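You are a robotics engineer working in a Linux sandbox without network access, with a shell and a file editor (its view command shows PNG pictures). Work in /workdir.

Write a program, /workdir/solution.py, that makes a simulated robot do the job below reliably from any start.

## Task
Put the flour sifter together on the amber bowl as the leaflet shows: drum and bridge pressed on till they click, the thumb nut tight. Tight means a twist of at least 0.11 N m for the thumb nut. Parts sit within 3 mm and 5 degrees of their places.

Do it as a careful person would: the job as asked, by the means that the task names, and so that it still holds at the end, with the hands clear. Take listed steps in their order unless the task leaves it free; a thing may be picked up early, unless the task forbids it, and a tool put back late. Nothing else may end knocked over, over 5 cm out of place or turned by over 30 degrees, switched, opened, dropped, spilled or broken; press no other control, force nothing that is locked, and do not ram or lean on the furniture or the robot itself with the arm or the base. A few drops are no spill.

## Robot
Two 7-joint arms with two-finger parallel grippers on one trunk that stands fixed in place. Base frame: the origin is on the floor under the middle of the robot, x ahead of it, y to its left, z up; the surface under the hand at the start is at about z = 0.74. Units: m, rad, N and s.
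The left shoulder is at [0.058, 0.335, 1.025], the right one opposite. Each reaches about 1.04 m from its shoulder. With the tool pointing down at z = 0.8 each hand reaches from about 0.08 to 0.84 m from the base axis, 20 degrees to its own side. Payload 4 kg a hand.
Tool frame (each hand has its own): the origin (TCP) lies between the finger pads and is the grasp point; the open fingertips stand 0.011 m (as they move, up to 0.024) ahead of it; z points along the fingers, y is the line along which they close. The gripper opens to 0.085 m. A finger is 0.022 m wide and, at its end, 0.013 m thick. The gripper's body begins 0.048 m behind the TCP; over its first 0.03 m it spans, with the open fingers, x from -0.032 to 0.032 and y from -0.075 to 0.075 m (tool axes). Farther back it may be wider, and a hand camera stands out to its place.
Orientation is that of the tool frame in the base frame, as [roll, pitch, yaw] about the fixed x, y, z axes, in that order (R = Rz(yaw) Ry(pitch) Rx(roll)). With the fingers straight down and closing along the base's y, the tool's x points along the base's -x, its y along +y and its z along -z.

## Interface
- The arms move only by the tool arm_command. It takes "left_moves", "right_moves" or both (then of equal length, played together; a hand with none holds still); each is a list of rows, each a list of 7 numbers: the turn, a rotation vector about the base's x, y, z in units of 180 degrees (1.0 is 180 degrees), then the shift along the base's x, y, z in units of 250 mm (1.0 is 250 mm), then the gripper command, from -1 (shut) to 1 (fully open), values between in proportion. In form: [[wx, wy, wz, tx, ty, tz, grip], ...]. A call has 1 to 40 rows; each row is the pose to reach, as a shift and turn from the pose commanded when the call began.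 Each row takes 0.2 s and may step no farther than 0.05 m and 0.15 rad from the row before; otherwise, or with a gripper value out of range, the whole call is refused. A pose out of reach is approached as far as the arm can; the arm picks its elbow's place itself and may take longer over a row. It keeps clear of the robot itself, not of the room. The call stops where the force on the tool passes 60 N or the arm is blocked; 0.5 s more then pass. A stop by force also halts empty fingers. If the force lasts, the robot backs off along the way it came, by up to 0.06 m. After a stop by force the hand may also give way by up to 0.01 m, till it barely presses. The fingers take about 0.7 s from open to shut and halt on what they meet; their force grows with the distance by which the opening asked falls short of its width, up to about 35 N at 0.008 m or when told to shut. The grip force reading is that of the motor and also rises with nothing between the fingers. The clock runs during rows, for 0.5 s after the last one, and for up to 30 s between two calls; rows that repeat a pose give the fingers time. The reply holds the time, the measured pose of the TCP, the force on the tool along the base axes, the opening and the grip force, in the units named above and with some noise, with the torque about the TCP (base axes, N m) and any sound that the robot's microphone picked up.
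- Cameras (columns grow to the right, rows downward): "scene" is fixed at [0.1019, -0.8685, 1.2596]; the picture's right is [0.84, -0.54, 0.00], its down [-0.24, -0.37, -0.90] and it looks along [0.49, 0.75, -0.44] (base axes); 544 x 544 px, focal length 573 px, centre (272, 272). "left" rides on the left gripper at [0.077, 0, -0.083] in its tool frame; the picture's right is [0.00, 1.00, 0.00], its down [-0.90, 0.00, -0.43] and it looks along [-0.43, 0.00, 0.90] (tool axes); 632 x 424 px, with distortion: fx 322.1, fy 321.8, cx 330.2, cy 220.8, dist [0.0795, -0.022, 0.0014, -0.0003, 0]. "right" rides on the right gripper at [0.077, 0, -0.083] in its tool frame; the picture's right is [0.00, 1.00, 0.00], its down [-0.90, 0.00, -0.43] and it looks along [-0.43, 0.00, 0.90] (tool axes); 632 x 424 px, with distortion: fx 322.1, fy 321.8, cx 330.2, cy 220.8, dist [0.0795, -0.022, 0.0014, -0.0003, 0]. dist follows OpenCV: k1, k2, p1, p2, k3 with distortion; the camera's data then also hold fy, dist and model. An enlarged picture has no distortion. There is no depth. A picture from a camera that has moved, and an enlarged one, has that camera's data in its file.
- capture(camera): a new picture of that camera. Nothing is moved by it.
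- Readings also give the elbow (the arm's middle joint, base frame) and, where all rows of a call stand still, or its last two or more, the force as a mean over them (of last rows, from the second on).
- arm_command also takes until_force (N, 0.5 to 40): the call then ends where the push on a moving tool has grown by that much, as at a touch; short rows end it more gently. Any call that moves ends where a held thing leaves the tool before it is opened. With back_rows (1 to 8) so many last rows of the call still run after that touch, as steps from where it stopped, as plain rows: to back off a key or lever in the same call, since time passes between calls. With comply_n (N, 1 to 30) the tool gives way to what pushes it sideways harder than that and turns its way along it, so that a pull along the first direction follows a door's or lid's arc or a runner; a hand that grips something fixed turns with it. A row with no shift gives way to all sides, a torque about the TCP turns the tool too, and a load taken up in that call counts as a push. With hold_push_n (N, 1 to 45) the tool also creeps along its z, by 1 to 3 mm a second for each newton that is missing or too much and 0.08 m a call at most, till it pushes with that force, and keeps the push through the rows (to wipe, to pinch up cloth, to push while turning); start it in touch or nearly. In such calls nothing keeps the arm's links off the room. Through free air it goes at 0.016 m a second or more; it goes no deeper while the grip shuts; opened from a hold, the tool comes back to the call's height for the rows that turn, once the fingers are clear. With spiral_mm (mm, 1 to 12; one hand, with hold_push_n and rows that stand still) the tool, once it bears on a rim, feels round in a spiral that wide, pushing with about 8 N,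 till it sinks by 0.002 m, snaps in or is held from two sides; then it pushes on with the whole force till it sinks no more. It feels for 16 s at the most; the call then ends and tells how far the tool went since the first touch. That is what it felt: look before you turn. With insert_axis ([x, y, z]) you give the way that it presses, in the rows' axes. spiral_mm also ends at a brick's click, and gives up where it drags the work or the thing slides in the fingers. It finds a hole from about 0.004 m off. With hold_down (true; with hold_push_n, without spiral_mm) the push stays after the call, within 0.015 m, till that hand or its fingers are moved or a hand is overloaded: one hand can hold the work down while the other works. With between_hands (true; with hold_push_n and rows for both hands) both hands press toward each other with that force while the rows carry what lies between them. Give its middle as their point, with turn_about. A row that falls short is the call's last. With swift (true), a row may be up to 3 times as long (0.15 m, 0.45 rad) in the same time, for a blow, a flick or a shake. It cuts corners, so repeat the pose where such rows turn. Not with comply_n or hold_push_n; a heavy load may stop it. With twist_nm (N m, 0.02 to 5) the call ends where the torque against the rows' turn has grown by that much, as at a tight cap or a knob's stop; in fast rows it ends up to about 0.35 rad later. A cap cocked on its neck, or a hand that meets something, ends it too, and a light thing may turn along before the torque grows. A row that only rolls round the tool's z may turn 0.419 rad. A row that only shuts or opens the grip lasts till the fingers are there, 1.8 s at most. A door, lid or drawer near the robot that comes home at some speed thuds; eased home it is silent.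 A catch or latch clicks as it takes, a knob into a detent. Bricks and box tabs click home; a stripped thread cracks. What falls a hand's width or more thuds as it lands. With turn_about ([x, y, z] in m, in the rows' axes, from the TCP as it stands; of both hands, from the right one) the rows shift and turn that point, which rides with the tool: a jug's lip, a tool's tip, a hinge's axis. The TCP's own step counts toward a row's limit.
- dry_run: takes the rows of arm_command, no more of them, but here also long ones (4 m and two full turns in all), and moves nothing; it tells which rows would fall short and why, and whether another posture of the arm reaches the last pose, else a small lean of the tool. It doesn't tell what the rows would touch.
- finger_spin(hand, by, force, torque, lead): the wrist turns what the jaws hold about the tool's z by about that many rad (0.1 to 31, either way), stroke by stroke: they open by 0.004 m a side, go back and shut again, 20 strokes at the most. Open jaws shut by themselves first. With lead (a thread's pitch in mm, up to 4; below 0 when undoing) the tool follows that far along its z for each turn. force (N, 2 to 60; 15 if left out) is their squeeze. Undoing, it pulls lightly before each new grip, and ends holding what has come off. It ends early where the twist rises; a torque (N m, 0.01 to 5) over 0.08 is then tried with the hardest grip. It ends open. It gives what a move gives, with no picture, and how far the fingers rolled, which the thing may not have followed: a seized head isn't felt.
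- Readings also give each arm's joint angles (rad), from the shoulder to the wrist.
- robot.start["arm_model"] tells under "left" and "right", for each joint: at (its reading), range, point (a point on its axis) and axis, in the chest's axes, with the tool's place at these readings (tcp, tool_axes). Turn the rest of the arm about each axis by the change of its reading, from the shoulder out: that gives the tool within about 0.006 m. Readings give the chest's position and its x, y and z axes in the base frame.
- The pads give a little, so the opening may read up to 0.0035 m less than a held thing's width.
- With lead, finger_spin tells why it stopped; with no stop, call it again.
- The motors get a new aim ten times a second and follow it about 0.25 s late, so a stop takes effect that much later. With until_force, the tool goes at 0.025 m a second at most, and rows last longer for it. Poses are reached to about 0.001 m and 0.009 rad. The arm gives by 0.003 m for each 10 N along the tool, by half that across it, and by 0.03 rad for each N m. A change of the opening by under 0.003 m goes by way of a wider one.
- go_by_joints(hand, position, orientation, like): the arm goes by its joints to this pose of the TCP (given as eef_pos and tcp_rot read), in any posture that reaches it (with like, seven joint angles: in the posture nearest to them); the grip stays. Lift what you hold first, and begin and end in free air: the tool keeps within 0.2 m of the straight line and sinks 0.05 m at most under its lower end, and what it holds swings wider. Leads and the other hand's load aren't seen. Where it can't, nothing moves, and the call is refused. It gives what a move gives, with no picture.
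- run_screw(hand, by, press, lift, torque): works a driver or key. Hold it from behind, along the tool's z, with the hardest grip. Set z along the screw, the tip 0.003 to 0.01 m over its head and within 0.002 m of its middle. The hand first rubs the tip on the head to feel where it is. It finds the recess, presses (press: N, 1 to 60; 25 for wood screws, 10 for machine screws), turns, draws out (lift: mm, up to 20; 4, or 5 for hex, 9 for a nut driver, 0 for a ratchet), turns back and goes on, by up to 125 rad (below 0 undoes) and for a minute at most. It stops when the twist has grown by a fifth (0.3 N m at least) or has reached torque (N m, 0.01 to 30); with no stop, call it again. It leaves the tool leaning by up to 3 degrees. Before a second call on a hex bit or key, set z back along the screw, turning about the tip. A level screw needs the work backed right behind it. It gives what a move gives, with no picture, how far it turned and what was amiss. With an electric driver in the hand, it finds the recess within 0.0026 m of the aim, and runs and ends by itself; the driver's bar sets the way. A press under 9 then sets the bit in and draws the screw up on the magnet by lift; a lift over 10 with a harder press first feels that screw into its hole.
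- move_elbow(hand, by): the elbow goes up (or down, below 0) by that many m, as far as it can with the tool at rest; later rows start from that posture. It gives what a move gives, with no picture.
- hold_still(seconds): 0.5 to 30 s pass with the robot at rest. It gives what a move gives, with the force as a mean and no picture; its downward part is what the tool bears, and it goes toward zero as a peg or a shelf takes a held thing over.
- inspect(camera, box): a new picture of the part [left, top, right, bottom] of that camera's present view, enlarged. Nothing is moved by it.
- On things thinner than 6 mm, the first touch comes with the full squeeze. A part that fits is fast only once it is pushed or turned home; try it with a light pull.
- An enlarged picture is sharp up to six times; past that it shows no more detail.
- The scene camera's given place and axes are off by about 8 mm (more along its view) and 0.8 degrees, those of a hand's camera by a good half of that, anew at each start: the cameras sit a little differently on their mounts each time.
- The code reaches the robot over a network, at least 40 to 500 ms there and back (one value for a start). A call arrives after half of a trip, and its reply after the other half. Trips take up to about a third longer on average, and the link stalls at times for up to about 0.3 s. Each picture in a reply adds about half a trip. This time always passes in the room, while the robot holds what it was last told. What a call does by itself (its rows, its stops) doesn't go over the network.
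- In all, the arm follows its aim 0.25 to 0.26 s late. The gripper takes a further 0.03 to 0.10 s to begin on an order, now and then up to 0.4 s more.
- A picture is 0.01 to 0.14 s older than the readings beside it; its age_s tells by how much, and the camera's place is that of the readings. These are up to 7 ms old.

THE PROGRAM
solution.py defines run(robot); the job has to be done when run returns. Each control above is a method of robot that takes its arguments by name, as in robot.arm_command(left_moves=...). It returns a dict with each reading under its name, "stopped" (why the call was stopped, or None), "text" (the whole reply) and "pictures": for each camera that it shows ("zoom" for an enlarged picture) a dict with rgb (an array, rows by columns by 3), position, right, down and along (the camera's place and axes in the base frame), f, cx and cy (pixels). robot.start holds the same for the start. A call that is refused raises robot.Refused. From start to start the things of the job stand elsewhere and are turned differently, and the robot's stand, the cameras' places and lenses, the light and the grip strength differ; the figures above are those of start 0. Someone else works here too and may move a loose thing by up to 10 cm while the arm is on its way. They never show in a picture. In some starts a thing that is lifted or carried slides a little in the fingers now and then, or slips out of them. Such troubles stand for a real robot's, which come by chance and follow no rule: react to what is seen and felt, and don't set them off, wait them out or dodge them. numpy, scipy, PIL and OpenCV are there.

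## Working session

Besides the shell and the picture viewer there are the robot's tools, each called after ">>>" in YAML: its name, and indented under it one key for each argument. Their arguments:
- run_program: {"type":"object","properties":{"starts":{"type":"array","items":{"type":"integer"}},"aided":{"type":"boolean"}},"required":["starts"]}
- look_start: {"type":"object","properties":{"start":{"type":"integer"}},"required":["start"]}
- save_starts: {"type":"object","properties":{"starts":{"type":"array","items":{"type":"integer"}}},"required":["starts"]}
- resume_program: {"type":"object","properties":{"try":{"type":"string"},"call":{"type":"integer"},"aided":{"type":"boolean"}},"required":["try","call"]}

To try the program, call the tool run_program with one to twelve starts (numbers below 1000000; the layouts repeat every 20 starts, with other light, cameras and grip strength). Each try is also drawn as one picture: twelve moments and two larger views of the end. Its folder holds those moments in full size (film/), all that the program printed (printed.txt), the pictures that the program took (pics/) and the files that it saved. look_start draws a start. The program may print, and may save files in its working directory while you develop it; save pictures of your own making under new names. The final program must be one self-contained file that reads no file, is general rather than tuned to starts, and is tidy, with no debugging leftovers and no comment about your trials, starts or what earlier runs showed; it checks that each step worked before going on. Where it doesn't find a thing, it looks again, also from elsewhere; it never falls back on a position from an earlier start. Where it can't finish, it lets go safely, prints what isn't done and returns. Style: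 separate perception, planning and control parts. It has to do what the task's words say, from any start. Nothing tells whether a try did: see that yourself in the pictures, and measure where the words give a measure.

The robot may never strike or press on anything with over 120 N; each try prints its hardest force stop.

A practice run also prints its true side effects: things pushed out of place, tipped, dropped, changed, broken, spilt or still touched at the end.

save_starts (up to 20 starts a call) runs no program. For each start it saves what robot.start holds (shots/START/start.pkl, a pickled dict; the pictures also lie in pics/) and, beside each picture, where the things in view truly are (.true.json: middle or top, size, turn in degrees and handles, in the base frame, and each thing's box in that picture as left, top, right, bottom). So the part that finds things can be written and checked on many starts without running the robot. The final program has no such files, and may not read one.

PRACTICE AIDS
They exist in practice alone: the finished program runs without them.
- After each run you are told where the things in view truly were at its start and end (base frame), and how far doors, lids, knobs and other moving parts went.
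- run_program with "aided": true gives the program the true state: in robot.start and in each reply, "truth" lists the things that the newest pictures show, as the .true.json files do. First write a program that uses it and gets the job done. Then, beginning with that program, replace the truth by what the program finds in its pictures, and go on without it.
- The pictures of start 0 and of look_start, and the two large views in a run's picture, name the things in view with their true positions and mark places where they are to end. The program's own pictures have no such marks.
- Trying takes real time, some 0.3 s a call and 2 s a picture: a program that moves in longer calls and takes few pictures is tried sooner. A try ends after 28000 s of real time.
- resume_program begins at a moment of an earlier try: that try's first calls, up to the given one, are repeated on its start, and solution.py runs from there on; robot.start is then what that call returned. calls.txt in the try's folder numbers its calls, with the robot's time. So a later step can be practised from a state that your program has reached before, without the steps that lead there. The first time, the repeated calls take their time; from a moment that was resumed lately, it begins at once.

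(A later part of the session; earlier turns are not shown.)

```bash
cd /workdir/dev; cat src/3_*.py src/4_*.py
```

```text
# ======================================================================================
# Planning
# ======================================================================================

UPPER_ARM, FOREARM, WRIST_TO_TCP = 0.4208, 0.3143, 0.31
HEADROOM = 1.36  # for the wrist, under the shelf on the wall


def heading(tool):
    """The tool's turn about the vertical, from pointing down with its camera toward the robot."""
    level = tool @ DOWN
    return np.arctan2(level[1, 0] - level[0, 1], level[0, 0] + level[1, 1])


class Posture:
    """An arm with its tool at a pose and its elbow up.

    roll is the last joint's angle, from where the camera faces away from the elbow; it cannot
    pass a half turn. strain is a cost for being near the end of any joint's range, or near the
    trunk, the other arm or the shelf.
    """

    def __init__(self, shoulder, tool, roll=None):
        self.shoulder, self.tool = shoulder, tool
        wrist = carry(tool, (0, 0, -WRIST_TO_TCP))
        reach = wrist - shoulder
        span = np.linalg.norm(reach)
        ahead = reach / span
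        upward = (0, 0, 1) - ahead[2] * ahead
        along = (UPPER_ARM ** 2 - FOREARM ** 2 + span ** 2) / (2 * span)
        elbow = along * ahead + upward / np.linalg.norm(upward) * np.sqrt(
            max(UPPER_ARM ** 2 - along ** 2, 0))
        x, y, z = (reach - elbow) @ tool[:3, :3]
        bend = np.arctan2(np.hypot(x, y), z)
        self.bearing = np.arctan2(reach[1], reach[0])
        elbow_ahead = elbow[:2] @ reach[:2] / np.linalg.norm(reach[:2])
        self.roll = np.arctan2(y, x) if roll is None else roll
        self.strain = (100 * max(0.275 - span, span - 0.71, 0)
                       + 1500 * max(0.25 - span, span - 0.727, 0) + 15 * max(0.04 - elbow_ahead, 0)
                       + 20 * max(bend - 1.9, 0.35 - bend, 0) + 3 * max(abs(self.roll) - 2.4, 0)
                       + 30 * max(0.22 - wrist[0], -np.sign(shoulder[1]) * wrist[1] - 0.2, 0)
                       + 300 * max(wrist[2] - HEADROOM, 0))

    def at(self, tool):
        return Posture(self.shoulder, tool)

    def turn_to(self, other):
        """The turn about the vertical that leads to another posture."""
        expected = other.roll - self.roll + other.bearing - self.bearing
        return expected + wrap(heading(other.tool) - heading(self.tool) - expected)

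    def effort(self, *tools):
        """A cost for visiting these poses in turn."""
        postures = [self, *map(self.at, tools)]
        return sum(0.2 * abs(a.turn_to(b)) + b.strain for a, b in zip(postures, postures[1:]))


def smooth_path(posture, waypoints, step):
    """Poses through the waypoints, close enough together to be one row each."""
    poses = [posture.tool]
    for end in waypoints:
        start, angle = poses[-1], posture.turn_to(posture.at(end))
        offset = place_of(end) - place_of(start)
        if np.linalg.norm(offset[:2]) < 0.03 and abs(wrap(angle)) < 0.3:
            angle = wrap(angle)
        else:
            posture = posture.at(end)
        lean = rotation_between(start, turn(z=-angle) @ end)
        rows = max(np.linalg.norm(offset) / step, (abs(angle) + np.linalg.norm(lean)) / 0.145)
        speeds = np.r_[0.5, np.ones(max(int(np.ceil(rows)) - 1, 0)), 0.5]
        for share in np.cumsum(speeds) / speeds.sum():
            pose = turn(z=share * angle) @ turn(*(share * lean)) @ start
            pose[:3, 3] = place_of(start) + share * offset
            poses.append(pose)
    return poses


def hand_points(opening):
    blocks = hand_blocks(opening)
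    return np.vstack([block.grid((4 if k < 2 else 9) * MM) for k, block in enumerate(blocks)])


def crowding(points, things):
    """A cost for these points being near, or inside, any of the (shape, pose)s."""
    cost = 0.0
    for shape, pose in things:
        local = carry(inverse(pose), points[points[:, 2] < pose[2, 3] + shape.height + 0.02])
        if len(local):
            gap = shape.distance(local).min() / MM
            cost += 0.25 * max(8 - gap, 0) + 6 * np.clip(2.5 - gap, 0, 3)
    return cost


def overreach(points, back):
    """A cost for reaching behind the trays, whose far edge is at back: the leaflet leans there."""
    beyond = points[:, 0] - back - np.tan(30 * DEG) * (points[:, 2] - TABLE)
    return 0.1 * max(beyond.max() / MM + 5, 0)


def skyline(things, places, girth):
    """The top of the tallest thing that may be within girth of any of these places.

    A thing may have been moved since it was seen; one without a pose may be anywhere.
    """
    return max([TABLE + TRAY_RIM] + [
        TABLE + TRAY_FLOOR + shape.height if pose is None else pose[2, 3] + shape.height
        for shape, pose in things if pose is None
        or np.linalg.norm(places[:, :2] - pose[:2, 3], axis=1).min() < shape.radius + girth + 0.1])


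def route(start, end, things, hang, girth):
    """Waypoints over the things, for a hand and load this wide that hang this far below the TCP."""
    level = skyline(things, np.linspace(start[:3, 3], end[:3, 3], 30), girth) + hang + 15 * MM
    up, over = (shift(z=max(level - pose[2, 3], 0)) @ pose for pose in (start, end))
    return [up] * int(level > start[2, 3]) + [over] + [end] * int(level > end[2, 3])


def look_pose(target, distance, yaw, swing=(0, 0, 0)):
    """A tool pose with the camera straight over the target, then swung about it."""
    tool = turn(*swing) @ turn(z=yaw) @ turn(y=CAMERA_TILT - 0.12) @ DOWN
    spot = carry(CAMERA_IN_TOOL @ turn(x=0.12), (0, 0, distance))
    return shift(*(np.asarray(target) - carry(tool, spot))) @ tool


def rank_views(posture, things, target, distance, yaw, sideways=0.0, outward=0.0, aside=0.0):
    """Look poses like the one wished for, first those that suit the arm and are in free air.

    sideways and outward: the camera's swing to the left and away, as seen from the shoulder.
    aside: how far the target is to lie off the picture's middle.
    """
    frame = turn(z=np.arctan2(*(target - posture.shoulder)[1::-1]))
    options = []
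    for more, swing, spin, less in product(np.arange(-2, 5) * 0.03, np.arange(-7, 5) / 10,
                                           (0, -0.6, 0.6), (0, 0.6)):
        tool = look_pose(target, distance + more, yaw + spin,
                         carry(frame, ((less - 1) * sideways, outward + swing, 0))) @ shift(y=aside)
        low = skyline(things, tool[None, :3, 3], 0.11) + 0.05 - tool[2, 3]
        options.append((posture.at(tool).strain + 1000 * max(low, 0)
                        + 5 * abs(more) + abs(swing) + abs(spin) + less, tool))
    return [tool for _, tool in sorted(options, key=lambda option: option[0])]


def zoom_box(picture, camera, points):
    """The part of a camera's picture that holds these points."""
    seen = carry(inverse(camera), points)
    pixels = seen[:, :2] / np.maximum(seen[:, 2:], 0.03) * picture["f"] + (picture["cx"], picture["cy"])
    size = np.array(picture["rgb"].shape[1::-1])
    low, high = np.clip([pixels.min(0), pixels.max(0)], 0, size)
    half = np.clip(((high - low + 12) / size).max(), 0.2, 1) * size / 2
    middle = np.clip((low + high) / 2, half, size - half)
    return [int(round(v)) for v in (*(middle - half), *(middle + half))]


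def frame_points(shape, pose, margin):
    """Points that enclose a shape with a margin."""
    around = margin * np.vstack([np.eye(3), -np.eye(3)])
    points = shape.edges_from(np.array([1.0, 0, 1]))[0]
    return carry(pose, (points[::3, None] + around).reshape(-1, 3))


Grasp = namedtuple("Grasp", "tool opening width penalty")


def pinch(x, tip, yaw, width, gap=9, penalty=0.0, leans=(0,)):
    """Grasps from above of a thickness at x, with the fingertips this high (mm and degrees)."""
    return [Grasp(shift(x * MM, 0, (tip + 11 * abs(np.sin(lean * DEG))) * MM) @ turn(z=yaw * DEG)
                  @ turn(y=lean * DEG) @ DOWN @ shift(z=-finger_length(width * MM)),
                  (width + 2 * gap) * MM, width * MM, penalty + abs(lean) / 8) for lean in leans]


def turned(grasps, angles):
    return [grasp._replace(tool=turn(z=angle * DEG) @ grasp.tool)
            for grasp in grasps for angle in angles]


ALL_ROUND = range(0, 360, 15)
LEANS = 0, -14, 14
GRASPS = {
    COLLAR: turned(pinch(62.8, 15.5, -90, 4.5) + pinch(62.8, 15.5, 90, 4.5), ALL_ROUND),
    MESH: turned(pinch(0, 5, 0, 12, leans=LEANS), range(0, 360, 30)),
    DRUM: turned(pinch(58.2, 40, -90, 4.5) + pinch(58.2, 40, 90, 4.5),
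                 [35, 50, 130, 145, *range(210, 331, 15)]),
    PADDLE: turned(pinch(0, 48, 0, 10, leans=LEANS), range(45, 360, 90))
    + turned(pinch(0, 48, 0, 10, penalty=0.6, leans=LEANS), range(0, 360, 90)),
    BRIDGE: turned(pinch(0, 8, 0, 28, leans=LEANS) + pinch(0, 14, 0, 28, penalty=2), (0, 180)),
    CRANK: pinch(22, 2, 0, 20, gap=7, leans=LEANS)
    + pinch(22, 2, 180, 20, gap=7, penalty=0.7, leans=LEANS)
    + [pinch(50, 14, yaw, 18, penalty=3 - np.cos(yaw * DEG))[0] for yaw in ALL_ROUND],
    NUT: turned(pinch(0, 2.5, 0, 26, gap=6) + pinch(0, 9, 0, 26, gap=6, penalty=6), ALL_ROUND),
}
# Fingertips on top of a part, to press it home; and the fingers round the nut on its thread.
PRESSES = {DRUM: turned(pinch(58.2, 62, 0, 0, gap=0), (60, 90, 120, 240, 270, 300)),
           BRIDGE: turned(pinch(0, 21, 0, 14, gap=0), range(0, 360, 30))}
NUT_HOLDS = turned(pinch(0, 3.5, 0, 26, gap=6), ALL_ROUND)


def rate_grasps(grasps, pose, goals, hover, posture, things, back):
    """Each grasp with its best goal, and a cost for lack of room and for the arm's effort.

    hover: how far above its goal the part is brought first.
    """
    options = []
    for grasp in grasps:
        tool = pose @ grasp.tool
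        efforts = [posture.effort(tool, shift(z=hover) @ goal @ grasp.tool) for goal in goals]
        goal, cost = goals[np.argmin(efforts)], grasp.penalty + min(efforts)
        hand = np.vstack([hand_points(grasp.opening), hand_points(grasp.width)[:600]])
        for points in (carry(tool, hand), carry(goal @ grasp.tool, hand)):
            cost += crowding(points, things) + overreach(points, back)
        options.append((cost, grasp, goal))
    return options


def fork_pose(crank):
    """The hand nearly level and in line with the crank, its fingers on either side of the knob."""
    return (crank @ shift(CRANK_THROW - 8 * MM, 0, 23 * MM) @ turn(y=82 * DEG) @ turn(z=np.pi)
            @ DOWN @ shift(z=-finger_length(0.03)))


# ======================================================================================
# Control
# ======================================================================================

FULL_OPENING = 0.085
GIVE = 0.3 * MM  # how far the arm yields for each newton along the tool
Load = namedtuple("Load", "part pose grasp")  # pose: that of the part in the tool's frame


class Setback(Exception):
    """A step did not go as planned, and may be tried again."""


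class Rig:
    """The robot, with its latest readings and the number of latches that it has heard take."""

    def __init__(self, robot):
        self.robot, self.reading, self.latches = robot, robot.start, 0

    def call(self, control, **arguments):
        try:
            reply = getattr(self.robot, control)(**arguments)
        except self.robot.Refused as refusal:
            raise Setback(f"{control} was refused: {refusal}") from None
        if "time_s" in reply:
            self.reading = reply
        for sounds in re.findall("heard:(.*)", reply["text"]):
            self.latches += sounds.count("snap") + sounds.count("click") - sounds.count("pop")
        return reply


class Arm:
    """Motion, gripper and camera of one arm."""

    def __init__(self, rig, side):
        self.rig, self.side = rig, side
        self.sign = 1 if side == "left" else -1
        chest = np.array(rig.reading["chest position"])
        self.shoulder = chest + rig.reading["arm_model"][side]["point"][1]
        self.mount, self.opening, self.load = np.eye(4), FULL_OPENING, None

    def read(self, name):
        return np.array(self.rig.reading[f"{self.side}_{name}"])

    @property
    def pose(self):
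        turned = Rotation.from_euler("xyz", self.read("tcp_rot")).as_rotvec()
        return shift(*self.read("eef_pos")) @ turn(*turned)

    @property
    def width(self):
        return float(self.read("gripper_width"))

    @property
    def holding(self):
        return bool(self.load) and self.width > min(2 * MM, self.load.grasp.width / 2)

    @property
    def posture(self):
        return Posture(self.shoulder, self.pose, -self.sign * self.read("joint angles")[6])

    def rows(self, start, poses):
        """The argument of a command that leads from start through these poses."""
        rows, last = [], np.zeros(3)
        for pose in poses:
            short = rotation_between(start, pose) / np.pi
            long = short * (1 - 2 / max(np.linalg.norm(short), 1e-9))
            last = min(short, long, key=lambda vector: np.linalg.norm(vector - last))
            rows.append([*last.tolist(), *((place_of(pose) - place_of(start)) / 0.25).tolist(),
                         2 * self.opening / FULL_OPENING - 1])
        return {f"{self.side}_moves": rows}

    def play(self, start, poses, **options):
        """Run through poses given as if the arm stood at start; tells why it stopped, if it did."""
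        return self.rig.call("arm_command", **self.rows(start, poses), **options)["stopped"]

    def reaches(self, *waypoints):
        """Whether the arm could go through these waypoints; it does not move."""
        start, *poses = smooth_path(self.posture, waypoints, 0.04)
        rows = self.rows(start, poses[::-(len(poses) // 30 + 1)][::-1])
        try:
            return "short" not in self.rig.call("dry_run", **rows)["text"]
        except Setback:
            return False

    def move(self, *waypoints, step=0.04):
        """Go through waypoints in free air; tells whether the arm got to the last."""
        poses = smooth_path(self.posture, waypoints, step)
        while len(poses) > 1:
            turned = np.cumsum([np.linalg.norm(rotation_between(a, b))
                                for a, b in zip(poses, poses[1:])])
            count = min(int(np.sum(turned < 3.0)), 40)
            stopped = self.play(poses[0], poses[1:count + 1])
            if stopped:
                raise Setback(f"the {self.side} arm was stopped on its way: {stopped}")
            poses = poses[count:]
            if not self.is_at(poses[0], 8 * MM):
                return False
        return True

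    @property
    def tangled(self):
        angles = self.read("joint angles")
        return angles[1] < 0 or abs(angles[[0, 2, 4]]).max() > 2.0

    def untangle(self, pose):
        """Go to a pose high in free air by the joints, into a posture with room for each."""
        like = [0, 0.5, 0, 1.5, 0, 1.3, float(-self.sign * self.posture.at(pose).roll)]
        self.rig.call("go_by_joints", hand=self.side, position=place_of(pose).tolist(), like=like,
                      orientation=Rotation.from_matrix(pose[:3, :3]).as_euler("xyz").tolist())

    def is_at(self, pose, tolerance):
        return (np.linalg.norm(place_of(pose) - place_of(self.pose)) < tolerance
                and np.linalg.norm(rotation_between(self.pose, pose)) * 0.08 < tolerance)

    def settle(self, pose, tolerance=0.8 * MM):
        """Go to a pose nearby, and take up what is left of the miss in level steps."""
        if not self.is_at(pose, tolerance) and not self.move(pose, step=0.01):
            raise Setback(f"the {self.side} arm cannot reach far enough")
        for _ in range(5):
            if apart(pose, self.pose) < tolerance:
                break
            self.slide(0.6 * (place_of(pose) - place_of(self.pose)), 0.01)

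    def slide(self, offset, step, **options):
        """Shift in a straight line by steps of this length; tells why it stopped, if it did."""
        count = int(np.clip(np.ceil(np.linalg.norm(offset) / step), 1, 40))
        poses = [shift(*(np.asarray(offset) * k / count)) for k in range(1, count + 1)]
        return self.play(np.eye(4), poses, **options)

    def rise(self, height, step=0.01):
        return self.slide((0, 0, height), step)

    def lower(self, depth, force, step=MM):
        """Go down until something pushes back with this force; tells whether it did."""
        return bool(self.slide((0, 0, -depth), step, until_force=force))

    def descend(self, height):
        """Go straight down to this height through what should be free air."""
        if self.pose[2, 3] > height and self.lower(self.pose[2, 3] - height, 4, 3 * MM):
            raise Setback(f"the {self.side} hand met something on its way down")

    def ease(self):
        """Stop pressing down."""
        if self.read("ft_force")[2] > 3:
            self.rise((self.read("ft_force")[2] - 1) * GIVE, MM)

    def push(self, force, rows=10, **options):
        return self.play(np.eye(4), [np.eye(4)] * rows, hold_push_n=force, **options)

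    def open(self, opening):
        self.opening = min(opening, FULL_OPENING)
        self.play(np.eye(4), [np.eye(4)] * 2)

    def shut(self):
        self.open(0.0)

    def screw(self, torque):
        """Run a nut down its thread; tells whether the twist rose to this torque."""
        for _ in range(7):
            stopped = self.rig.call("finger_spin", hand=self.side, by=25, force=15, torque=torque,
                                    lead=1.0)["stopped"]
            if stopped:
                return "torque asked" in stopped
        return False

    def picture(self, points=None):
        """A view of the hand camera: all of it, or enlarged round these points."""
        if points is None:
            picture = self.rig.call("capture", camera=self.side)["pictures"][self.side]
        else:
            whole = self.rig.robot.start["pictures"][self.side]
            box = zoom_box(whole, self.pose @ CAMERA_IN_TOOL @ self.mount, points)
            picture = self.rig.call("inspect", camera=self.side, box=box)["pictures"]["zoom"]
        return View(picture, self.mount, self.width)
```

```bash
cd /workdir/dev; cat src/5_*.py
```

```text
# ======================================================================================
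# The job
# ======================================================================================

# seat: height of the part's foot over that of its base. slack: how far above that it may stop
# when it has gone in. latch: which latch takes it, counted from the bottom (0 for none).
Step = namedtuple("Step", "part base seat slack latch")
STEPS = [Step(COLLAR, BOWL, 50 * MM, 2.5 * MM, 0),
         Step(MESH, COLLAR, 12.7 * MM, 2.5 * MM, 0),
         Step(DRUM, COLLAR, 16 * MM, 6 * MM, 1),
         Step(PADDLE, DRUM, 0.2 * MM, 3 * MM, 0),
         Step(BRIDGE, DRUM, 47.5 * MM, 4.5 * MM, 2),
         Step(CRANK, BRIDGE, 23.3 * MM, 3 * MM, 0),
         Step(NUT, BRIDGE, 40 * MM, 2.2 * MM, 0)]
BENCH_MIDDLE, BENCH_HALF_SIZE = np.array([0.5, 0.0]), np.array([0.35, 0.72])
HOVER = 18 * MM
NUT_TRAVEL = 6.1 * MM
TIGHT = 0.17
CRANK_PLAY = 5.5 * DEG  # each way, on the paddle's square

# Each: y of the spot looked at, and the camera's swing sideways and outward.
SWEEP = [(0.36, 0.35, -0.2), (0.36, 0, 0.25), (0.3, -0.6, 0), (0.03, 0.3, 0.1)]
# Each: distance, yaw, swing sideways and outward, and the offset from the picture's middle.
CALIBRATION_VIEWS = [(0.42, 0, 0, 0.1, 0), (0.24, 1.7, 0.45, 0, 0), (0.34, 1.7, 0, 0, 0.14),
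                     (0.26, 0, 0.45, 0, 0.11), (0.26, 0, -0.45, 0, -0.11),
                     (0.34, -1.7, 0, 0, -0.14), (0.24, -1.7, -0.45, 0, 0)]


class Bench:
    """What is known of the things on the table, and the arms' ways about it and of looking at it."""

    def __init__(self, robot):
        self.rig = Rig(robot)
        self.arms = [Arm(self.rig, side) for side in ("left", "right")]
        self.loose = {step.part: None for step in STEPS}
        self.stack, self.trays = {BOWL: None}, []
        self.parked, self.calibrated, self.surveys = set(), set(), 0
        self.depth = BENCH_MIDDLE[0]  # x of the trays' middle

    def things(self, without=None):
        known = [*self.loose.items(), *self.stack.items(), *((TRAY, pose) for pose in self.trays)]
        return [(shape, pose) for shape, pose in known if shape is not without]

    def hiding(self, shape, pose):
        """The things that may hide parts of a shape at this pose."""
        return [(other, at) for other, at in self.things(shape)
                if other not in (TRAY, BOWL) and at is not None and apart(at, pose) < 0.14]

    def other(self, arm):
        return self.arms[arm is self.arms[0]]

    def shift_stack(self, member, pose):
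        """Take it that the whole stack has gone with this member of it."""
        old = self.stack[member]
        spin = wrap(yaw_of(pose) - yaw_of(old), member.period) if member.period else 0.0
        change = upright(place_of(pose), spin) @ shift(*-place_of(old))
        self.stack = {shape: change @ at for shape, at in self.stack.items()}

    def follow_turn(self, member, views):
        """Note how a member of the stack that turns freely is turned now."""
        pose = self.stack[member]
        fit = fit_shape(member, pose, views, (1, 1, 1, 1.5, 3, 10), others=self.hiding(member, pose))
        if fit.support > 0.5:
            self.stack[member] = upright(place_of(pose), yaw_of(fit.pose))

    def fly(self, arm, end):
        part, hang, girth, step = None, 0.04, 0.1, 0.04
        if arm.load:
            part, hang, step = arm.load.part, arm.load.pose[2, 3], 0.025
            girth = np.linalg.norm(arm.load.pose[:2, 3]) + part.radius
        if not arm.move(*route(arm.pose, end, self.things(part), hang, girth), step=step):
            level = skyline(self.things(part), end[None, :3, 3], 2.0) + hang + 0.07
            arm.rise(max(level - arm.pose[2, 3], 0), step)
            arm.untangle(shift(z=max(level - end[2, 3], 0)) @ end)
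            arm.move(end, step=step)

    def park(self, arm):
        if arm not in self.parked:
            rest = upright((0.37, 0.56 * arm.sign, 1.0), np.pi) @ DOWN
            self.fly(arm, rest)
            if arm.tangled:
                arm.untangle(rest)
            self.parked.add(arm)

    def travel(self, arm, end):
        self.park(self.other(arm))
        self.parked.discard(arm)
        self.fly(arm, end)

    def look(self, arm, target, *wish):
        self.park(self.other(arm))
        tools = rank_views(arm.posture, self.things(), np.asarray(target), *wish)
        self.travel(arm, next(filter(arm.reaches, (tools[k * k] for k in range(9))), tools[0]))

    def glance(self, arm, shape, guess, spread, margin=0.012):
        """One enlarged view of a thing from where the hand is, and the thing's pose in it."""
        view = arm.picture(frame_points(shape, guess, margin))
        fit = fit_shape(shape, guess, [view], spread, others=self.hiding(shape, guess))
        if not trusted(fit):
            raise Setback(f"the {shape.name} is not where it was")
        return view, fit.pose

    def sweep(self, arm):
        """Whole pictures of an arm's half of the table, from other places each time."""
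        x, views = self.depth + (0.02, -0.03, 0.06)[self.surveys % 3], []
        for y, sideways, outward in SWEEP:
            self.look(arm, (x, y * arm.sign, TABLE), 0.42, np.pi, sideways * arm.sign, outward)
            views.append(arm.picture())
        return views

    def find_tray(self, arm, views):
        return search_shape(TRAY, views, BENCH_MIDDLE + (0, 0.33 * arm.sign), 0.2, 3 * MM, TABLE)[0][1]

    def calibrate(self, arm, views):
        """Find how a hand's camera sits, by looking at one blue ring from many sides."""
        ring, pose = find_ring(views, BENCH_MIDDLE + (0, 0.25 * arm.sign), BENCH_HALF_SIZE * (1, 0.6))
        facing = np.arctan2(*(place_of(pose) - arm.shoulder)[1::-1]) + np.pi
        centre, sightings = (0, 0, 0.7 * ring.level), []
        for distance, yaw, *wish in CALIBRATION_VIEWS:
            self.look(arm, carry(pose, centre), distance, facing + yaw, *wish)
            view, seen = self.glance(arm, ring, pose, (8, 8, 6, 0.7, 0.7, 4), 0.025)
            sightings.append((view, carry(seen, centre)))
        mount, miss = solve_mount(sightings)
        if miss > 4:
            raise Setback(f"the {ring.name} did not stay still for the {arm.side} camera")
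        arm.mount = mount
        for view in views:
            view.mount = mount
        self.calibrated.add(arm)

    def find(self, shape, last, views, floor):
        """A thing's pose in the views: near where it was last, else anywhere; None if not seen."""
        if last is not None:
            fit = fit_shape(shape, last, views, (3, 3, 2, 3, 3, 4), others=self.hiding(shape, last))
            if merit(fit) > 0.7:
                return fit.pose
        fit = find_shape(shape, views, BENCH_MIDDLE, BENCH_HALF_SIZE, floor)
        return fit.pose if trusted(fit) else None

    def survey(self):
        """Look over the whole table with both hands and note where everything is."""
        views = []
        for arm in self.arms:
            own = self.sweep(arm)
            if not self.calibrated and abs((depth := self.find_tray(arm, own)[0, 3]) - self.depth) > 0.03:
                self.depth = depth
                own += self.sweep(arm)
            if arm not in self.calibrated:
                self.calibrate(arm, own)
            views += own
        self.surveys += 1
        self.trays = [self.find_tray(arm, views) for arm in self.arms]
        widest = next(shape for shape in (DRUM, COLLAR, BOWL) if shape in self.stack)
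        last = self.stack[widest]
        pose = self.find(widest, last, views, TABLE if last is None else last[2, 3])
        if pose is None:
            raise Setback(f"the {widest.name} is not to be seen")
        if last is None:
            self.stack[BOWL] = upright(place_of(pose))
        else:
            self.shift_stack(widest, pose)
        for part, last in self.loose.items():
            self.loose[part] = self.find(part, last, views, TABLE + 2 * MM)


class Job:
    """The leaflet's steps."""

    def __init__(self, robot):
        self.bench = Bench(robot)
        self.rig = self.bench.rig

    def goals(self, step):
        """The poses that a part may have on the stack.

        The handle faces the nearer arm, which is to turn the nut; the crank, opposite the handle,
        then faces the free hand.
        """
        stack, part = self.bench.stack, step.part
        if part is DRUM:
            yaws = [np.pi if stack[COLLAR][1, 3] < 0.025 else 0.0]
        elif part is CRANK:
            away = yaw_of(stack[DRUM]) - np.pi / 2
            yaws = [away + wrap(yaw_of(stack[PADDLE]) - away, np.pi / 2)]
        elif part.period:
            yaws = yaw_of(stack[DRUM]) + np.arange(0, 6.2, part.period)
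        else:
            yaws = np.array(ALL_ROUND) * DEG
        return [upright(place_of(stack[step.base]) + (0, 0, step.seat), yaw) for yaw in yaws]

    def top(self):
        return max(pose[2, 3] + shape.height for shape, pose in self.bench.stack.items())

    def sits(self, step, pose):
        """Whether a part at this pose has gone into its place, fastened or not."""
        goal = self.goals(step)[0]
        lowest = -3 * MM - NUT_TRAVEL * (step.part is NUT)
        return (pose is not None and apart(pose, goal) < 8 * MM
                and lowest < pose[2, 3] - goal[2, 3] < step.slack + 1.5 * MM
                and tilt_of(pose) < (13 if step.part is CRANK else 5) * DEG)

    def plan(self, arms, part, pose, grasps, goals):
        """The arm, grasp and goal that suit a part best."""
        bench = self.bench
        things = [(shape, at) for shape, at in bench.things(part) if at is not None]
        back = max(tray[0, 3] for tray in bench.trays) + 0.17
        above = shift(z=self.top() + HOVER - goals[0][2, 3])
        options = sorted(((cost + 5 * np.linalg.norm(arm.shoulder - place_of(pose)), arm, grasp, goal)
                          for arm in arms for cost, grasp, goal in rate_grasps(
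                              grasps, pose, goals, above[2, 3], arm.posture, things, back)),
                         key=lambda option: option[0])
        for _, arm, grasp, goal in options[:12]:
            bench.park(bench.other(arm))
            if arm.reaches(pose @ grasp.tool, above @ goal @ grasp.tool):
                return arm, grasp, goal
        return options[0][1:]

    def pick(self, arm, part, grasp):
        """Measure a part from two sides, grip it, and see that it is in the fingers."""
        bench, pose = self.bench, self.bench.loose[part]
        camera_side = np.cross(place_of(pose) - arm.shoulder, (pose @ grasp.tool)[:3, 0])[2]
        bench.look(arm, carry(pose, part.middle), 0.22, heading(pose @ grasp.tool),
                   -np.copysign(0.45, camera_side))
        arm.open(grasp.opening)
        first, pose = bench.glance(arm, part, pose, (3, 3, 1.5, 2, 2, 4))
        tool = pose @ grasp.tool
        bench.travel(arm, shift(z=max(arm.pose[2, 3] - tool[2, 3], 0.1)) @ tool)
        arm.descend(pose[2, 3] + part.height + 0.045)
        second, pose = bench.glance(arm, part, pose, (2.5, 2.5, 0.7, 1, 1, 2))
        pose = fit_shape(part, pose, [first, second], (1.5, 1.5, 2, 2, 2, 1),
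                         others=bench.hiding(part, pose)).pose
        if tilt_of(pose) < 2 * DEG:
            pose = upright(place_of(pose), yaw_of(pose))
        bench.loose[part], tool = pose, pose @ grasp.tool
        arm.settle(shift(z=arm.pose[2, 3] - tool[2, 3]) @ tool)
        arm.descend(tool[2, 3])
        arm.shut()
        if abs(arm.width - grasp.width) > 2.5 * MM:
            raise Setback(f"the grip on the {part.name} failed")
        arm.load = Load(part, inverse(arm.pose) @ pose, grasp)
        arm.rise(0.015, 4 * MM)
        self.measure_load(arm, arm.picture(frame_points(part, arm.pose @ arm.load.pose, 0.012)))

    def measure_load(self, arm, view):
        part = arm.load.part
        fit = fit_held(part, arm.pose @ arm.load.pose, view)
        if not arm.holding or not trusted(fit):
            raise Setback(f"the {part.name} is not in the fingers as it was")
        arm.load = arm.load._replace(pose=inverse(arm.pose) @ fit.pose)
        if tilt_of(arm.load.grasp.tool @ arm.load.pose) > 20 * DEG:
            raise Setback(f"the {part.name} hangs askew in the fingers")

    def sight(self, arm, step, goal):
        """Over the stack, measure the held part and its base in one picture; gives the new goal."""
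        bench, part = self.bench, step.part
        bench.travel(arm, shift(z=self.top() + HOVER - goal[2, 3]) @ goal @ inverse(arm.load.pose))
        base = bench.stack[step.base]
        view = arm.picture(np.vstack([frame_points(part, arm.pose @ arm.load.pose, 0.01),
                                      frame_points(step.base, base, 0.006)]))
        self.measure_load(arm, view)
        hiding = [(shape, pose) for shape, pose in bench.stack.items()
                  if shape not in (step.base, BOWL)] + [(part, arm.pose @ arm.load.pose)]
        fit = fit_shape(step.base, base, [view], (3, 3, 0.6, 0, 0, 3), others=hiding)
        if fit.support < 0.5:
            raise Setback(f"the {step.base.name} is not where it was")
        bench.shift_stack(step.base, fit.pose)
        return min(self.goals(step), key=lambda new: abs(wrap(yaw_of(new) - yaw_of(goal))))

    def insert(self, arm, step, goal):
        """Lower the held part into its place; gives that place."""
        for attempt in range(4):
            goal = self.sight(arm, step, goal)
            tool = goal @ inverse(arm.load.pose)
            arm.settle(shift(z=self.top() + 4 * MM - goal[2, 3]) @ tool, 0.5 * MM)
            arm.lower(arm.pose[2, 3] - tool[2, 3] + 4 * MM, 3)
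            if attempt and arm.pose[2, 3] - tool[2, 3] > step.slack:
                arm.push(6, 3, spiral_mm=3, insert_axis=[0, 0, -1])
                arm.ease()
                arm.lower(max(arm.pose[2, 3] - tool[2, 3], 0) + 3 * MM, 3)
            if not arm.holding:
                raise Setback(f"the {step.part.name} has left the fingers")
            if arm.pose[2, 3] - tool[2, 3] < step.slack or 0 < step.latch <= self.rig.latches:
                return goal
            arm.rise(self.top() + 8 * MM - (arm.pose @ arm.load.pose)[2, 3], 3 * MM)
        raise Setback(f"the {step.part.name} does not go in")

    def press(self, arm, step, goal):
        """Press the held part on until it clicks, or until the fingers begin to slide."""
        floor = (goal @ inverse(arm.load.pose))[2, 3] - 2.5 * MM
        for _ in range(10):
            if (self.rig.latches >= step.latch or arm.pose[2, 3] < floor
                    or arm.read("ft_force")[2] > 28):
                break
            arm.slide((0, 0, -1.5 * MM), 0.5 * MM)
        arm.ease()

    def release(self, arm):
        arm.open(arm.load.grasp.opening)
        arm.load = None
        arm.rise(0.05)

    def place(self, step):
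        """Fetch a part and set it in its place."""
        bench, part = self.bench, step.part
        if bench.loose[part] is None:
            raise Setback(f"the {part.name} is not to be seen")
        arm, grasp, goal = self.plan(bench.arms, part, bench.loose[part], GRASPS[part],
                                     self.goals(step))
        self.pick(arm, part, grasp)
        goal = self.insert(arm, step, goal)
        if step.latch:
            self.press(arm, step, goal)
        bench.loose[part] = goal
        self.release(arm)

    def check(self, step):
        """See from two sides that a part sits in its place; gives the views."""
        bench, part = self.bench, step.part
        pose = bench.loose[part] = bench.stack.pop(part, bench.loose.get(part))
        arm = min(bench.arms, key=lambda arm: apart(arm.pose, pose))
        yaw, views = heading(arm.pose), []
        for sideways in (0.4, -0.4):
            bench.look(arm, carry(pose, part.middle), 0.22 + part.height / 2, yaw, sideways)
            views.append(arm.picture(np.vstack([frame_points(part, pose, 0.012), frame_points(
                step.base, bench.stack[step.base], 0.005)])))
        fit = fit_shape(part, pose, views, (2.5, 2.5, 2, 2, 3, 3), others=bench.hiding(part, pose))
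        bench.loose[part] = fit.pose
        if not trusted(fit) or not self.sits(step, fit.pose):
            raise Setback(f"the {part.name} does not sit in its place")
        del bench.loose[part]
        bench.stack[part] = upright(place_of(self.goals(step)[0]), yaw_of(fit.pose))
        bench.shift_stack(part, upright((*fit.pose[:2, 3], bench.stack[part][2, 3]), yaw_of(fit.pose)))
        for member in (PADDLE, CRANK):
            if member in bench.stack and member is not part:
                bench.follow_turn(member, views)
        return views

    def reach_down(self, arms, part, grasps, above):
        """Bring a hand to a part on the stack, this far above one of these grasps; gives its arm."""
        pose = self.bench.stack[part]
        arm, grasp, _ = self.plan(arms, part, pose, grasps, [pose])
        tool = pose @ grasp.tool
        self.bench.travel(arm, shift(z=0.04) @ tool)
        arm.open(grasp.opening)
        arm.settle(shift(z=0.03) @ tool)
        arm.descend(tool[2, 3] + above)
        return arm

    def press_home(self, step):
        """Press a part that has not clicked yet with the fingertips, at one place after another."""
        presses = PRESSES[step.part]
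        for half in (presses[:len(presses) // 2], presses[len(presses) // 2:]):
            arm = self.reach_down(self.bench.arms, step.part, half, step.slack + 3 * MM)
            arm.lower(step.slack + 0.018, 34, 0.8 * MM)
            arm.rise(0.04)
            if self.rig.latches >= step.latch:
                return
        raise Setback(f"the {step.part.name} does not click")

    def tighten(self):
        """Screw the nut tight while the other hand keeps the crank from turning.

        That leaves the crank at one end of its play, so it is then set back to the middle.
        """
        bench, stack = self.bench, self.bench.stack
        helper = max(bench.arms, key=lambda arm: arm.sign * stack[CRANK][1, 0])
        arm = self.reach_down([bench.other(helper)], NUT, NUT_HOLDS, 0)
        fork = fork_pose(stack[CRANK])
        helper.open(0.04)
        bench.parked.discard(helper)
        try:
            if (not helper.move(shift(z=0.08) @ fork @ shift(z=-0.1), fork @ shift(z=-0.04))
                    or helper.slide(place_of(fork) - place_of(helper.pose), 3 * MM, until_force=4)):
                raise Setback("the crank's knob cannot be held")
            helper.open(0.024)
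            if not arm.screw(TIGHT):
                raise Setback("the thumb nut does not get tight")
            bench.shift_stack(NUT, shift(*arm.pose[:2, 3], stack[NUT][2, 3]))
            stack[NUT] = shift(z=-NUT_TRAVEL) @ stack[NUT]
            stack[CRANK] = upright(place_of(stack[CRANK]), yaw_of(stack[DRUM]) - np.pi / 2)
            stack[PADDLE] = upright(place_of(stack[PADDLE]), yaw_of(stack[CRANK]))
            arm.rise(0.05)
            helper.open(0.02)
            for angle in (CRANK_PLAY + 2 * DEG, -2.5 * DEG):
                helper.move(fork_pose(stack[CRANK] @ turn(z=angle)), step=3 * MM)
        finally:
            helper.open(0.04)
            helper.move(helper.pose @ shift(z=-0.08))
        bench.park(helper)

    def check_nut(self, step):
        """See that the nut is down on the crank, and that all under it is still in place."""
        views, stack = self.check(step), self.bench.stack
        seen = {part: fit_shape(part, stack[part] @ shift(z=-NUT_TRAVEL * (part is NUT)), views,
                                (2, 2, 2, 2, 2, 3), others=self.bench.hiding(part, stack[part])).pose
                for part in (DRUM, BRIDGE, PADDLE, CRANK, NUT)}
        if abs(seen[NUT][2, 3] - seen[BRIDGE][2, 3] - step.seat + NUT_TRAVEL) > 2.5 * MM:
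            raise Setback("the thumb nut is not down on the crank")

    def let_go(self):
        """Put back what a hand still holds, and lift the hands off."""
        for arm in self.bench.arms:
            if arm.holding:
                tool = self.bench.loose[arm.load.part] @ inverse(arm.load.pose)
                self.bench.travel(arm, shift(z=0.025) @ tool)
                arm.lower(0.03, 3)
                self.release(arm)
            elif arm not in self.bench.parked:
                arm.load = None
                arm.open(max(arm.opening, arm.width + 0.014))
                arm.rise(np.clip(1.0 - arm.pose[2, 3], 0, 0.05))

    def attempt(self, step):
        """Do what is left to do of a step."""
        loose = self.bench.loose
        latched = 0 < step.latch <= self.rig.latches
        if step.part in loose and not latched and not self.sits(step, loose[step.part]):
            self.place(step)
        self.check(step)
        if self.rig.latches < step.latch:
            self.press_home(step)
            self.check(step)
        if step.part is NUT:
            self.tighten()
            self.check_nut(step)

    def complete(self, step):
        """Try a step until it is done, looking the table over anew after each setback."""
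        for attempt in range(6):
            try:
                if attempt:
                    self.let_go()
                if attempt or not self.bench.surveys:
                    self.bench.survey()
                self.attempt(step)
                return True
            except Setback as setback:
                print(f"Setback: {setback}.")
        return False

    def retire(self):
        """Empty both hands and take them clear of everything."""
        for _ in range(3):
            try:
                self.let_go()
                for arm in self.bench.arms:
                    self.bench.park(arm)
                return
            except Setback as setback:
                print(f"Setback: {setback}.")


def run(robot):
    job = Job(robot)
    left = list(dropwhile(job.complete, STEPS))
    job.retire()
    if left:
        print("Not done: fitting the", ", ".join(step.part.name for step in left))
    else:
        print("Done: the sifter is together and its thumb nut is tight.")
```

```bash
cd /workdir; ls runs | tail -20; cat dev/sm.py; for d in runs/027_*211* runs/027_*212*; do echo $d; ls $d; tail -5 $d/printed.txt | cut -c1-300; tail -4 $d/out.txt | cut -c1-300; done; df -h /workdir | tail -1
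```

```text
022_start116
023_start1
023_start15
023_start2
023_start9
024_start9
025_start9
026_start105
026_start107
026_start109
026_start115
027_start208
027_start210
027_start211
027_start212
027_start213
027_start214
027_start217
027_start218
027_start219
import sys,re,glob,numpy as np
for d in [x for a in sys.argv[1:] for x in sorted(glob.glob('/workdir/runs/'+a))]:
    out=['== '+d.split('/')[-1]]
    for l in open(d+'/out.txt'):
        if l.startswith('>> grasp'): out.append(' |'+l.split()[2][:4]+'-'+l.split()[-1][0])
        elif re.match('>> (in hand|seated|checked)',l):
            v=np.array(re.search(r'\[(.*?)\]',l).group(1).split(),float); a,z,r=np.linalg.norm(v[:2]),v[2],np.linalg.norm(v[3:])
            if a>2 or abs(z)>1.8 or r>2.5: out.append(f" {l[3]}{a:.1f}/{z:.1f}/{r:.1f}")
        elif l.startswith('>> calib'): out.append(' cal'+l.split()[2])
        elif re.match('>> (Setback|Not|Done)',l): out.append(' ['+l[3:].strip()[:5 if l[3]=='D' else 90]+']')
        elif l.startswith('>> final'):
            t=eval(l[9:])
            if t: out.append(f" cr-pa {(t['crank'][0]-t['paddl'][0]+45)%90-45:.0f} cr-dr {(t['crank'][0]-t['drum'][0]+270)%360-180:.0f} tilts {[v[1] for v in t.values()]}")
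        elif 'heard' in l: out.append(' <'+re.search(r'heard: ([^/]*)',l).group(1).strip()[:30]+'>')
        elif 'fingers rolled' in l: out.append(' r'+re.search(r'rolled: ([\d.-]+)',l).group(1)[:4]+('!' if 'twist' in l else ''))
        elif 'DRY' in l: out.append('~')
        elif 'out of reach' in l: out.append(' SHORT')
        elif 'leant' in l or 'blocked' in l: out.append(' LEANT')
        elif 'Traceback' in l: out.append(' CRASH')
    print(''.join(out))
runs/027_start211
calls.txt
film
film.png
out.txt
pics
printed.txt
solution.py
Setback: the paddle is not where it was.
    fit#99 drum v[47, 48, 49, 50, 51, 52, 53, 54] at[575.7 -87.  806. ] yaw179.8 tilt0.4 d[ 0.5 -0.4  0.1 -0.3  0.2 -0. ] sup0.92 col0.91
    fit#100 paddle v[47, 48, 49, 50, 51, 52, 53, 54] at[ 643.1 -341.4  743.7] yaw7.0 tilt1.6 d[ 0.8 -4.5  0.9  0.4  1.3  5.6] sup0.12 col0.93
    fit#101 paddle v[47, 48, 49, 50, 51, 52, 53, 54] at[ 568.  -351.1  742.8] yaw89.9 tilt0.4 d[-0.   0.9  0.8  0.2  0.3  0.7] sup0.83 col0.77
    fit#102 paddle v[47, 48, 49, 50, 51, 52, 53, 54] at[488.4 377.  741.4] yaw89.2 tilt1.1 d[ 0.4  1.  -0.6 -1.1 -0.  -0. ] sup0.37 col0.71
runs/027_start212
calls.txt
film
film.png
out.txt
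pics
printed.txt
solution.py
Setback: the collar did not stay still for the right camera.
Setback: the collar did not stay still for the right camera.
Setback: the collar did not stay still for the right camera.
Setback: the collar did not stay still for the right camera.
Setback: the collar did not stay still for the right camera.
  c289 t373 arm_co l 8  p[418.3 123.5 999. ] f[-0.2, 0.0, -1.1] w85.1 q[ 1.3  0.5  0.5  1.7  0.5  1.2 -0.9] 
  c292 t375 arm_co l 8  p[ 514.2   87.6 1053.2] f[-0.5, -0.1, -0.8] w85.1 q[ 0.6  0.4  0.4  1.4 -0.3  1.3 -0.3] 
  c294 t379 arm_co l 14  p[370.6 559.8 998.7] f[1.1, -1.0, -0.1] w85.1 q[-0.1  0.3  0.7  1.8 -0.2  1.2  0.8] 
  c296 t381 arm_co r 5  p[ 425.2 -468.8 1037. ] f[-0.7, -1.3, -0.1] w85.4 q[-0.1  0.2  0.8  1.9 -0.7  1.3  1. ] 
/dev/vda        252G  3.1G   79G   4% /
```

```bash
cd /workdir; cat dev/tl.py; cat dev/res.py; cat dev/e12.py
```

```text
import sys, pickle, time, glob, os
import numpy as np
np.set_printoptions(precision=2, suppress=True, linewidth=220)
exec(''.join(open(f).read() for f in sorted(glob.glob('/workdir/dev/src/[0-3]_*.py'))))
SH={'bowl':BOWL,'collar':COLLAR,'disc':MESH,'drum':DRUM,'paddle':PADDLE,'bridge':BRIDGE,'crank':CRANK,'nut':NUT,'tray':TRAY}
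def true_pose(t):
    n=t['name'].split()[-1]; c=np.array(t['centre'],float); c[2]-=t['size'][2]/2; y=t['yaw']*DEG
    if t['tilt']==0: c[2]=t['foot_top_z'][0]
    if n=='tray': y+=np.pi/2
    return upright(c,y)@{'drum':shift(0,-.0185,0),'crank':shift(-.0247,0,0)}.get(n,np.eye(4))
def draw(view,shape,pose,others=(),im=None,col=(0,255,0)):
    im=view.rgb.copy() if im is None else im
    t=trace_edges(view,shape,pose,4,others)
    if t:
        w,c=nearest_peaks(t.response); k=w.shape[1]//2
        for p,a,b in zip(t.pixels,w[:,k],c[:,k]):
            cv2.circle(im,(int(p[0]*16),int(p[1]*16)),12,col if b*np.exp(-.5*a*a)>.2 else (255,0,255),-1,cv2.LINE_AA,4)
    return im
def sheet(ims,out,cols=4,w=480):
    ims=[cv2.resize(i,(w,int(w*421/632)),interpolation=cv2.INTER_AREA) for i in ims]
    while len(ims)%cols: ims.append(ims[0]*0)
    cv2.imwrite(out,np.vstack([np.hstack(ims[i:i+cols]) for i in range(0,len(ims),cols)])[...,::-1])
def six(a,b):
    return np.r_[(place_of(b)-place_of(a))/MM,rotation_between(a,b)/DEG]
NAMES={s.name:s for s in SH.values()}
def load(d):
    V,L=pickle.load(open(d+'/log.pkl','rb'))
    class Lazy(dict):
        def __missing__(self,i):
            r=V[i]; c=r['stated']
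            pic=dict(rgb=cv2.imdecode(np.frombuffer(r['png'],np.uint8),1),position=c[:3,3],right=c[:3,0],down=c[:3,1],along=c[:3,2],f=r['focal'][0],fy=r['focal'][1],cx=r['centre'][0]+.5,cy=r['centre'][1]+.5,dist=r['lens'])
            v=View(pic,r['mount'],r['width']); v.truth=r['truth']; v.side=r['side']; v.id=i; self[i]=v; return v
    z=Lazy(); z.raw=V
    return z,L
def show(d,ids,out='/workdir/pics/m.png',cols=3,w=632):
    V,L=load(d); ims=[]
    for i in ids:
        if isinstance(i,str): im=V[int(i[1:])].rgb.copy(); cv2.putText(im,i,(4,14),0,.5,(255,255,0)); ims.append(im); continue
        l=L[i]
        for k in l['views']:
            S=NAMES.get(l['shape']) or [s for s in globals().values() if isinstance(s,Shape) and s.name==l['shape']][0]
            im=draw(V[k],S,l['fit'][0],[(NAMES[n],p) for n,p in l['others'] if n in NAMES]); cv2.putText(im,f"#{i} {l['shape']} v{k}",(4,14),0,.5,(255,255,0)); ims.append(im)
    sheet(ims,out,cols,w)

def resumed(robot):
    robot.start.setdefault('arm_model', {'left': {'point': [0, [0.058, 0.335, 0]]}, 'right': {'point': [0, [0.058, -0.335, 0]]}})
    rig = Rig(robot)
    return rig, Arm(rig, 'left'), Arm(rig, 'right')

def run(robot):
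    rig = Rig(robot); L = Arm(rig, 'left'); R = Arm(rig, 'right')
    R.move(upright((0.36, -0.6, 1.0), np.pi) @ DOWN)
    def dry(arm, *w):
        poses = smooth_path(arm.posture, w, 0.04)
        idx = np.unique(np.linspace(1, len(poses) - 1, 12).round().astype(int))
        rows = [[*(rotation_between(poses[0], poses[i]) / np.pi).tolist(), *((place_of(poses[i]) - place_of(poses[0])) / 0.25).tolist(), 1] for i in idx]
        r = robot.dry_run(**{arm.side + '_moves': rows})
        return r
    print(heading(L.pose), L.read('joint angles'), L.posture.roll, L.posture.at(L.pose).roll)
    for h in (0.3, 0.8, 1.5, -1.5, -2.2):
        t = upright((0.35, 0.1, 0.9), h) @ DOWN
        print(h, L.posture.at(t).roll, L.posture.turn_to(L.posture.at(t)), dry(L, t)['text'])
```

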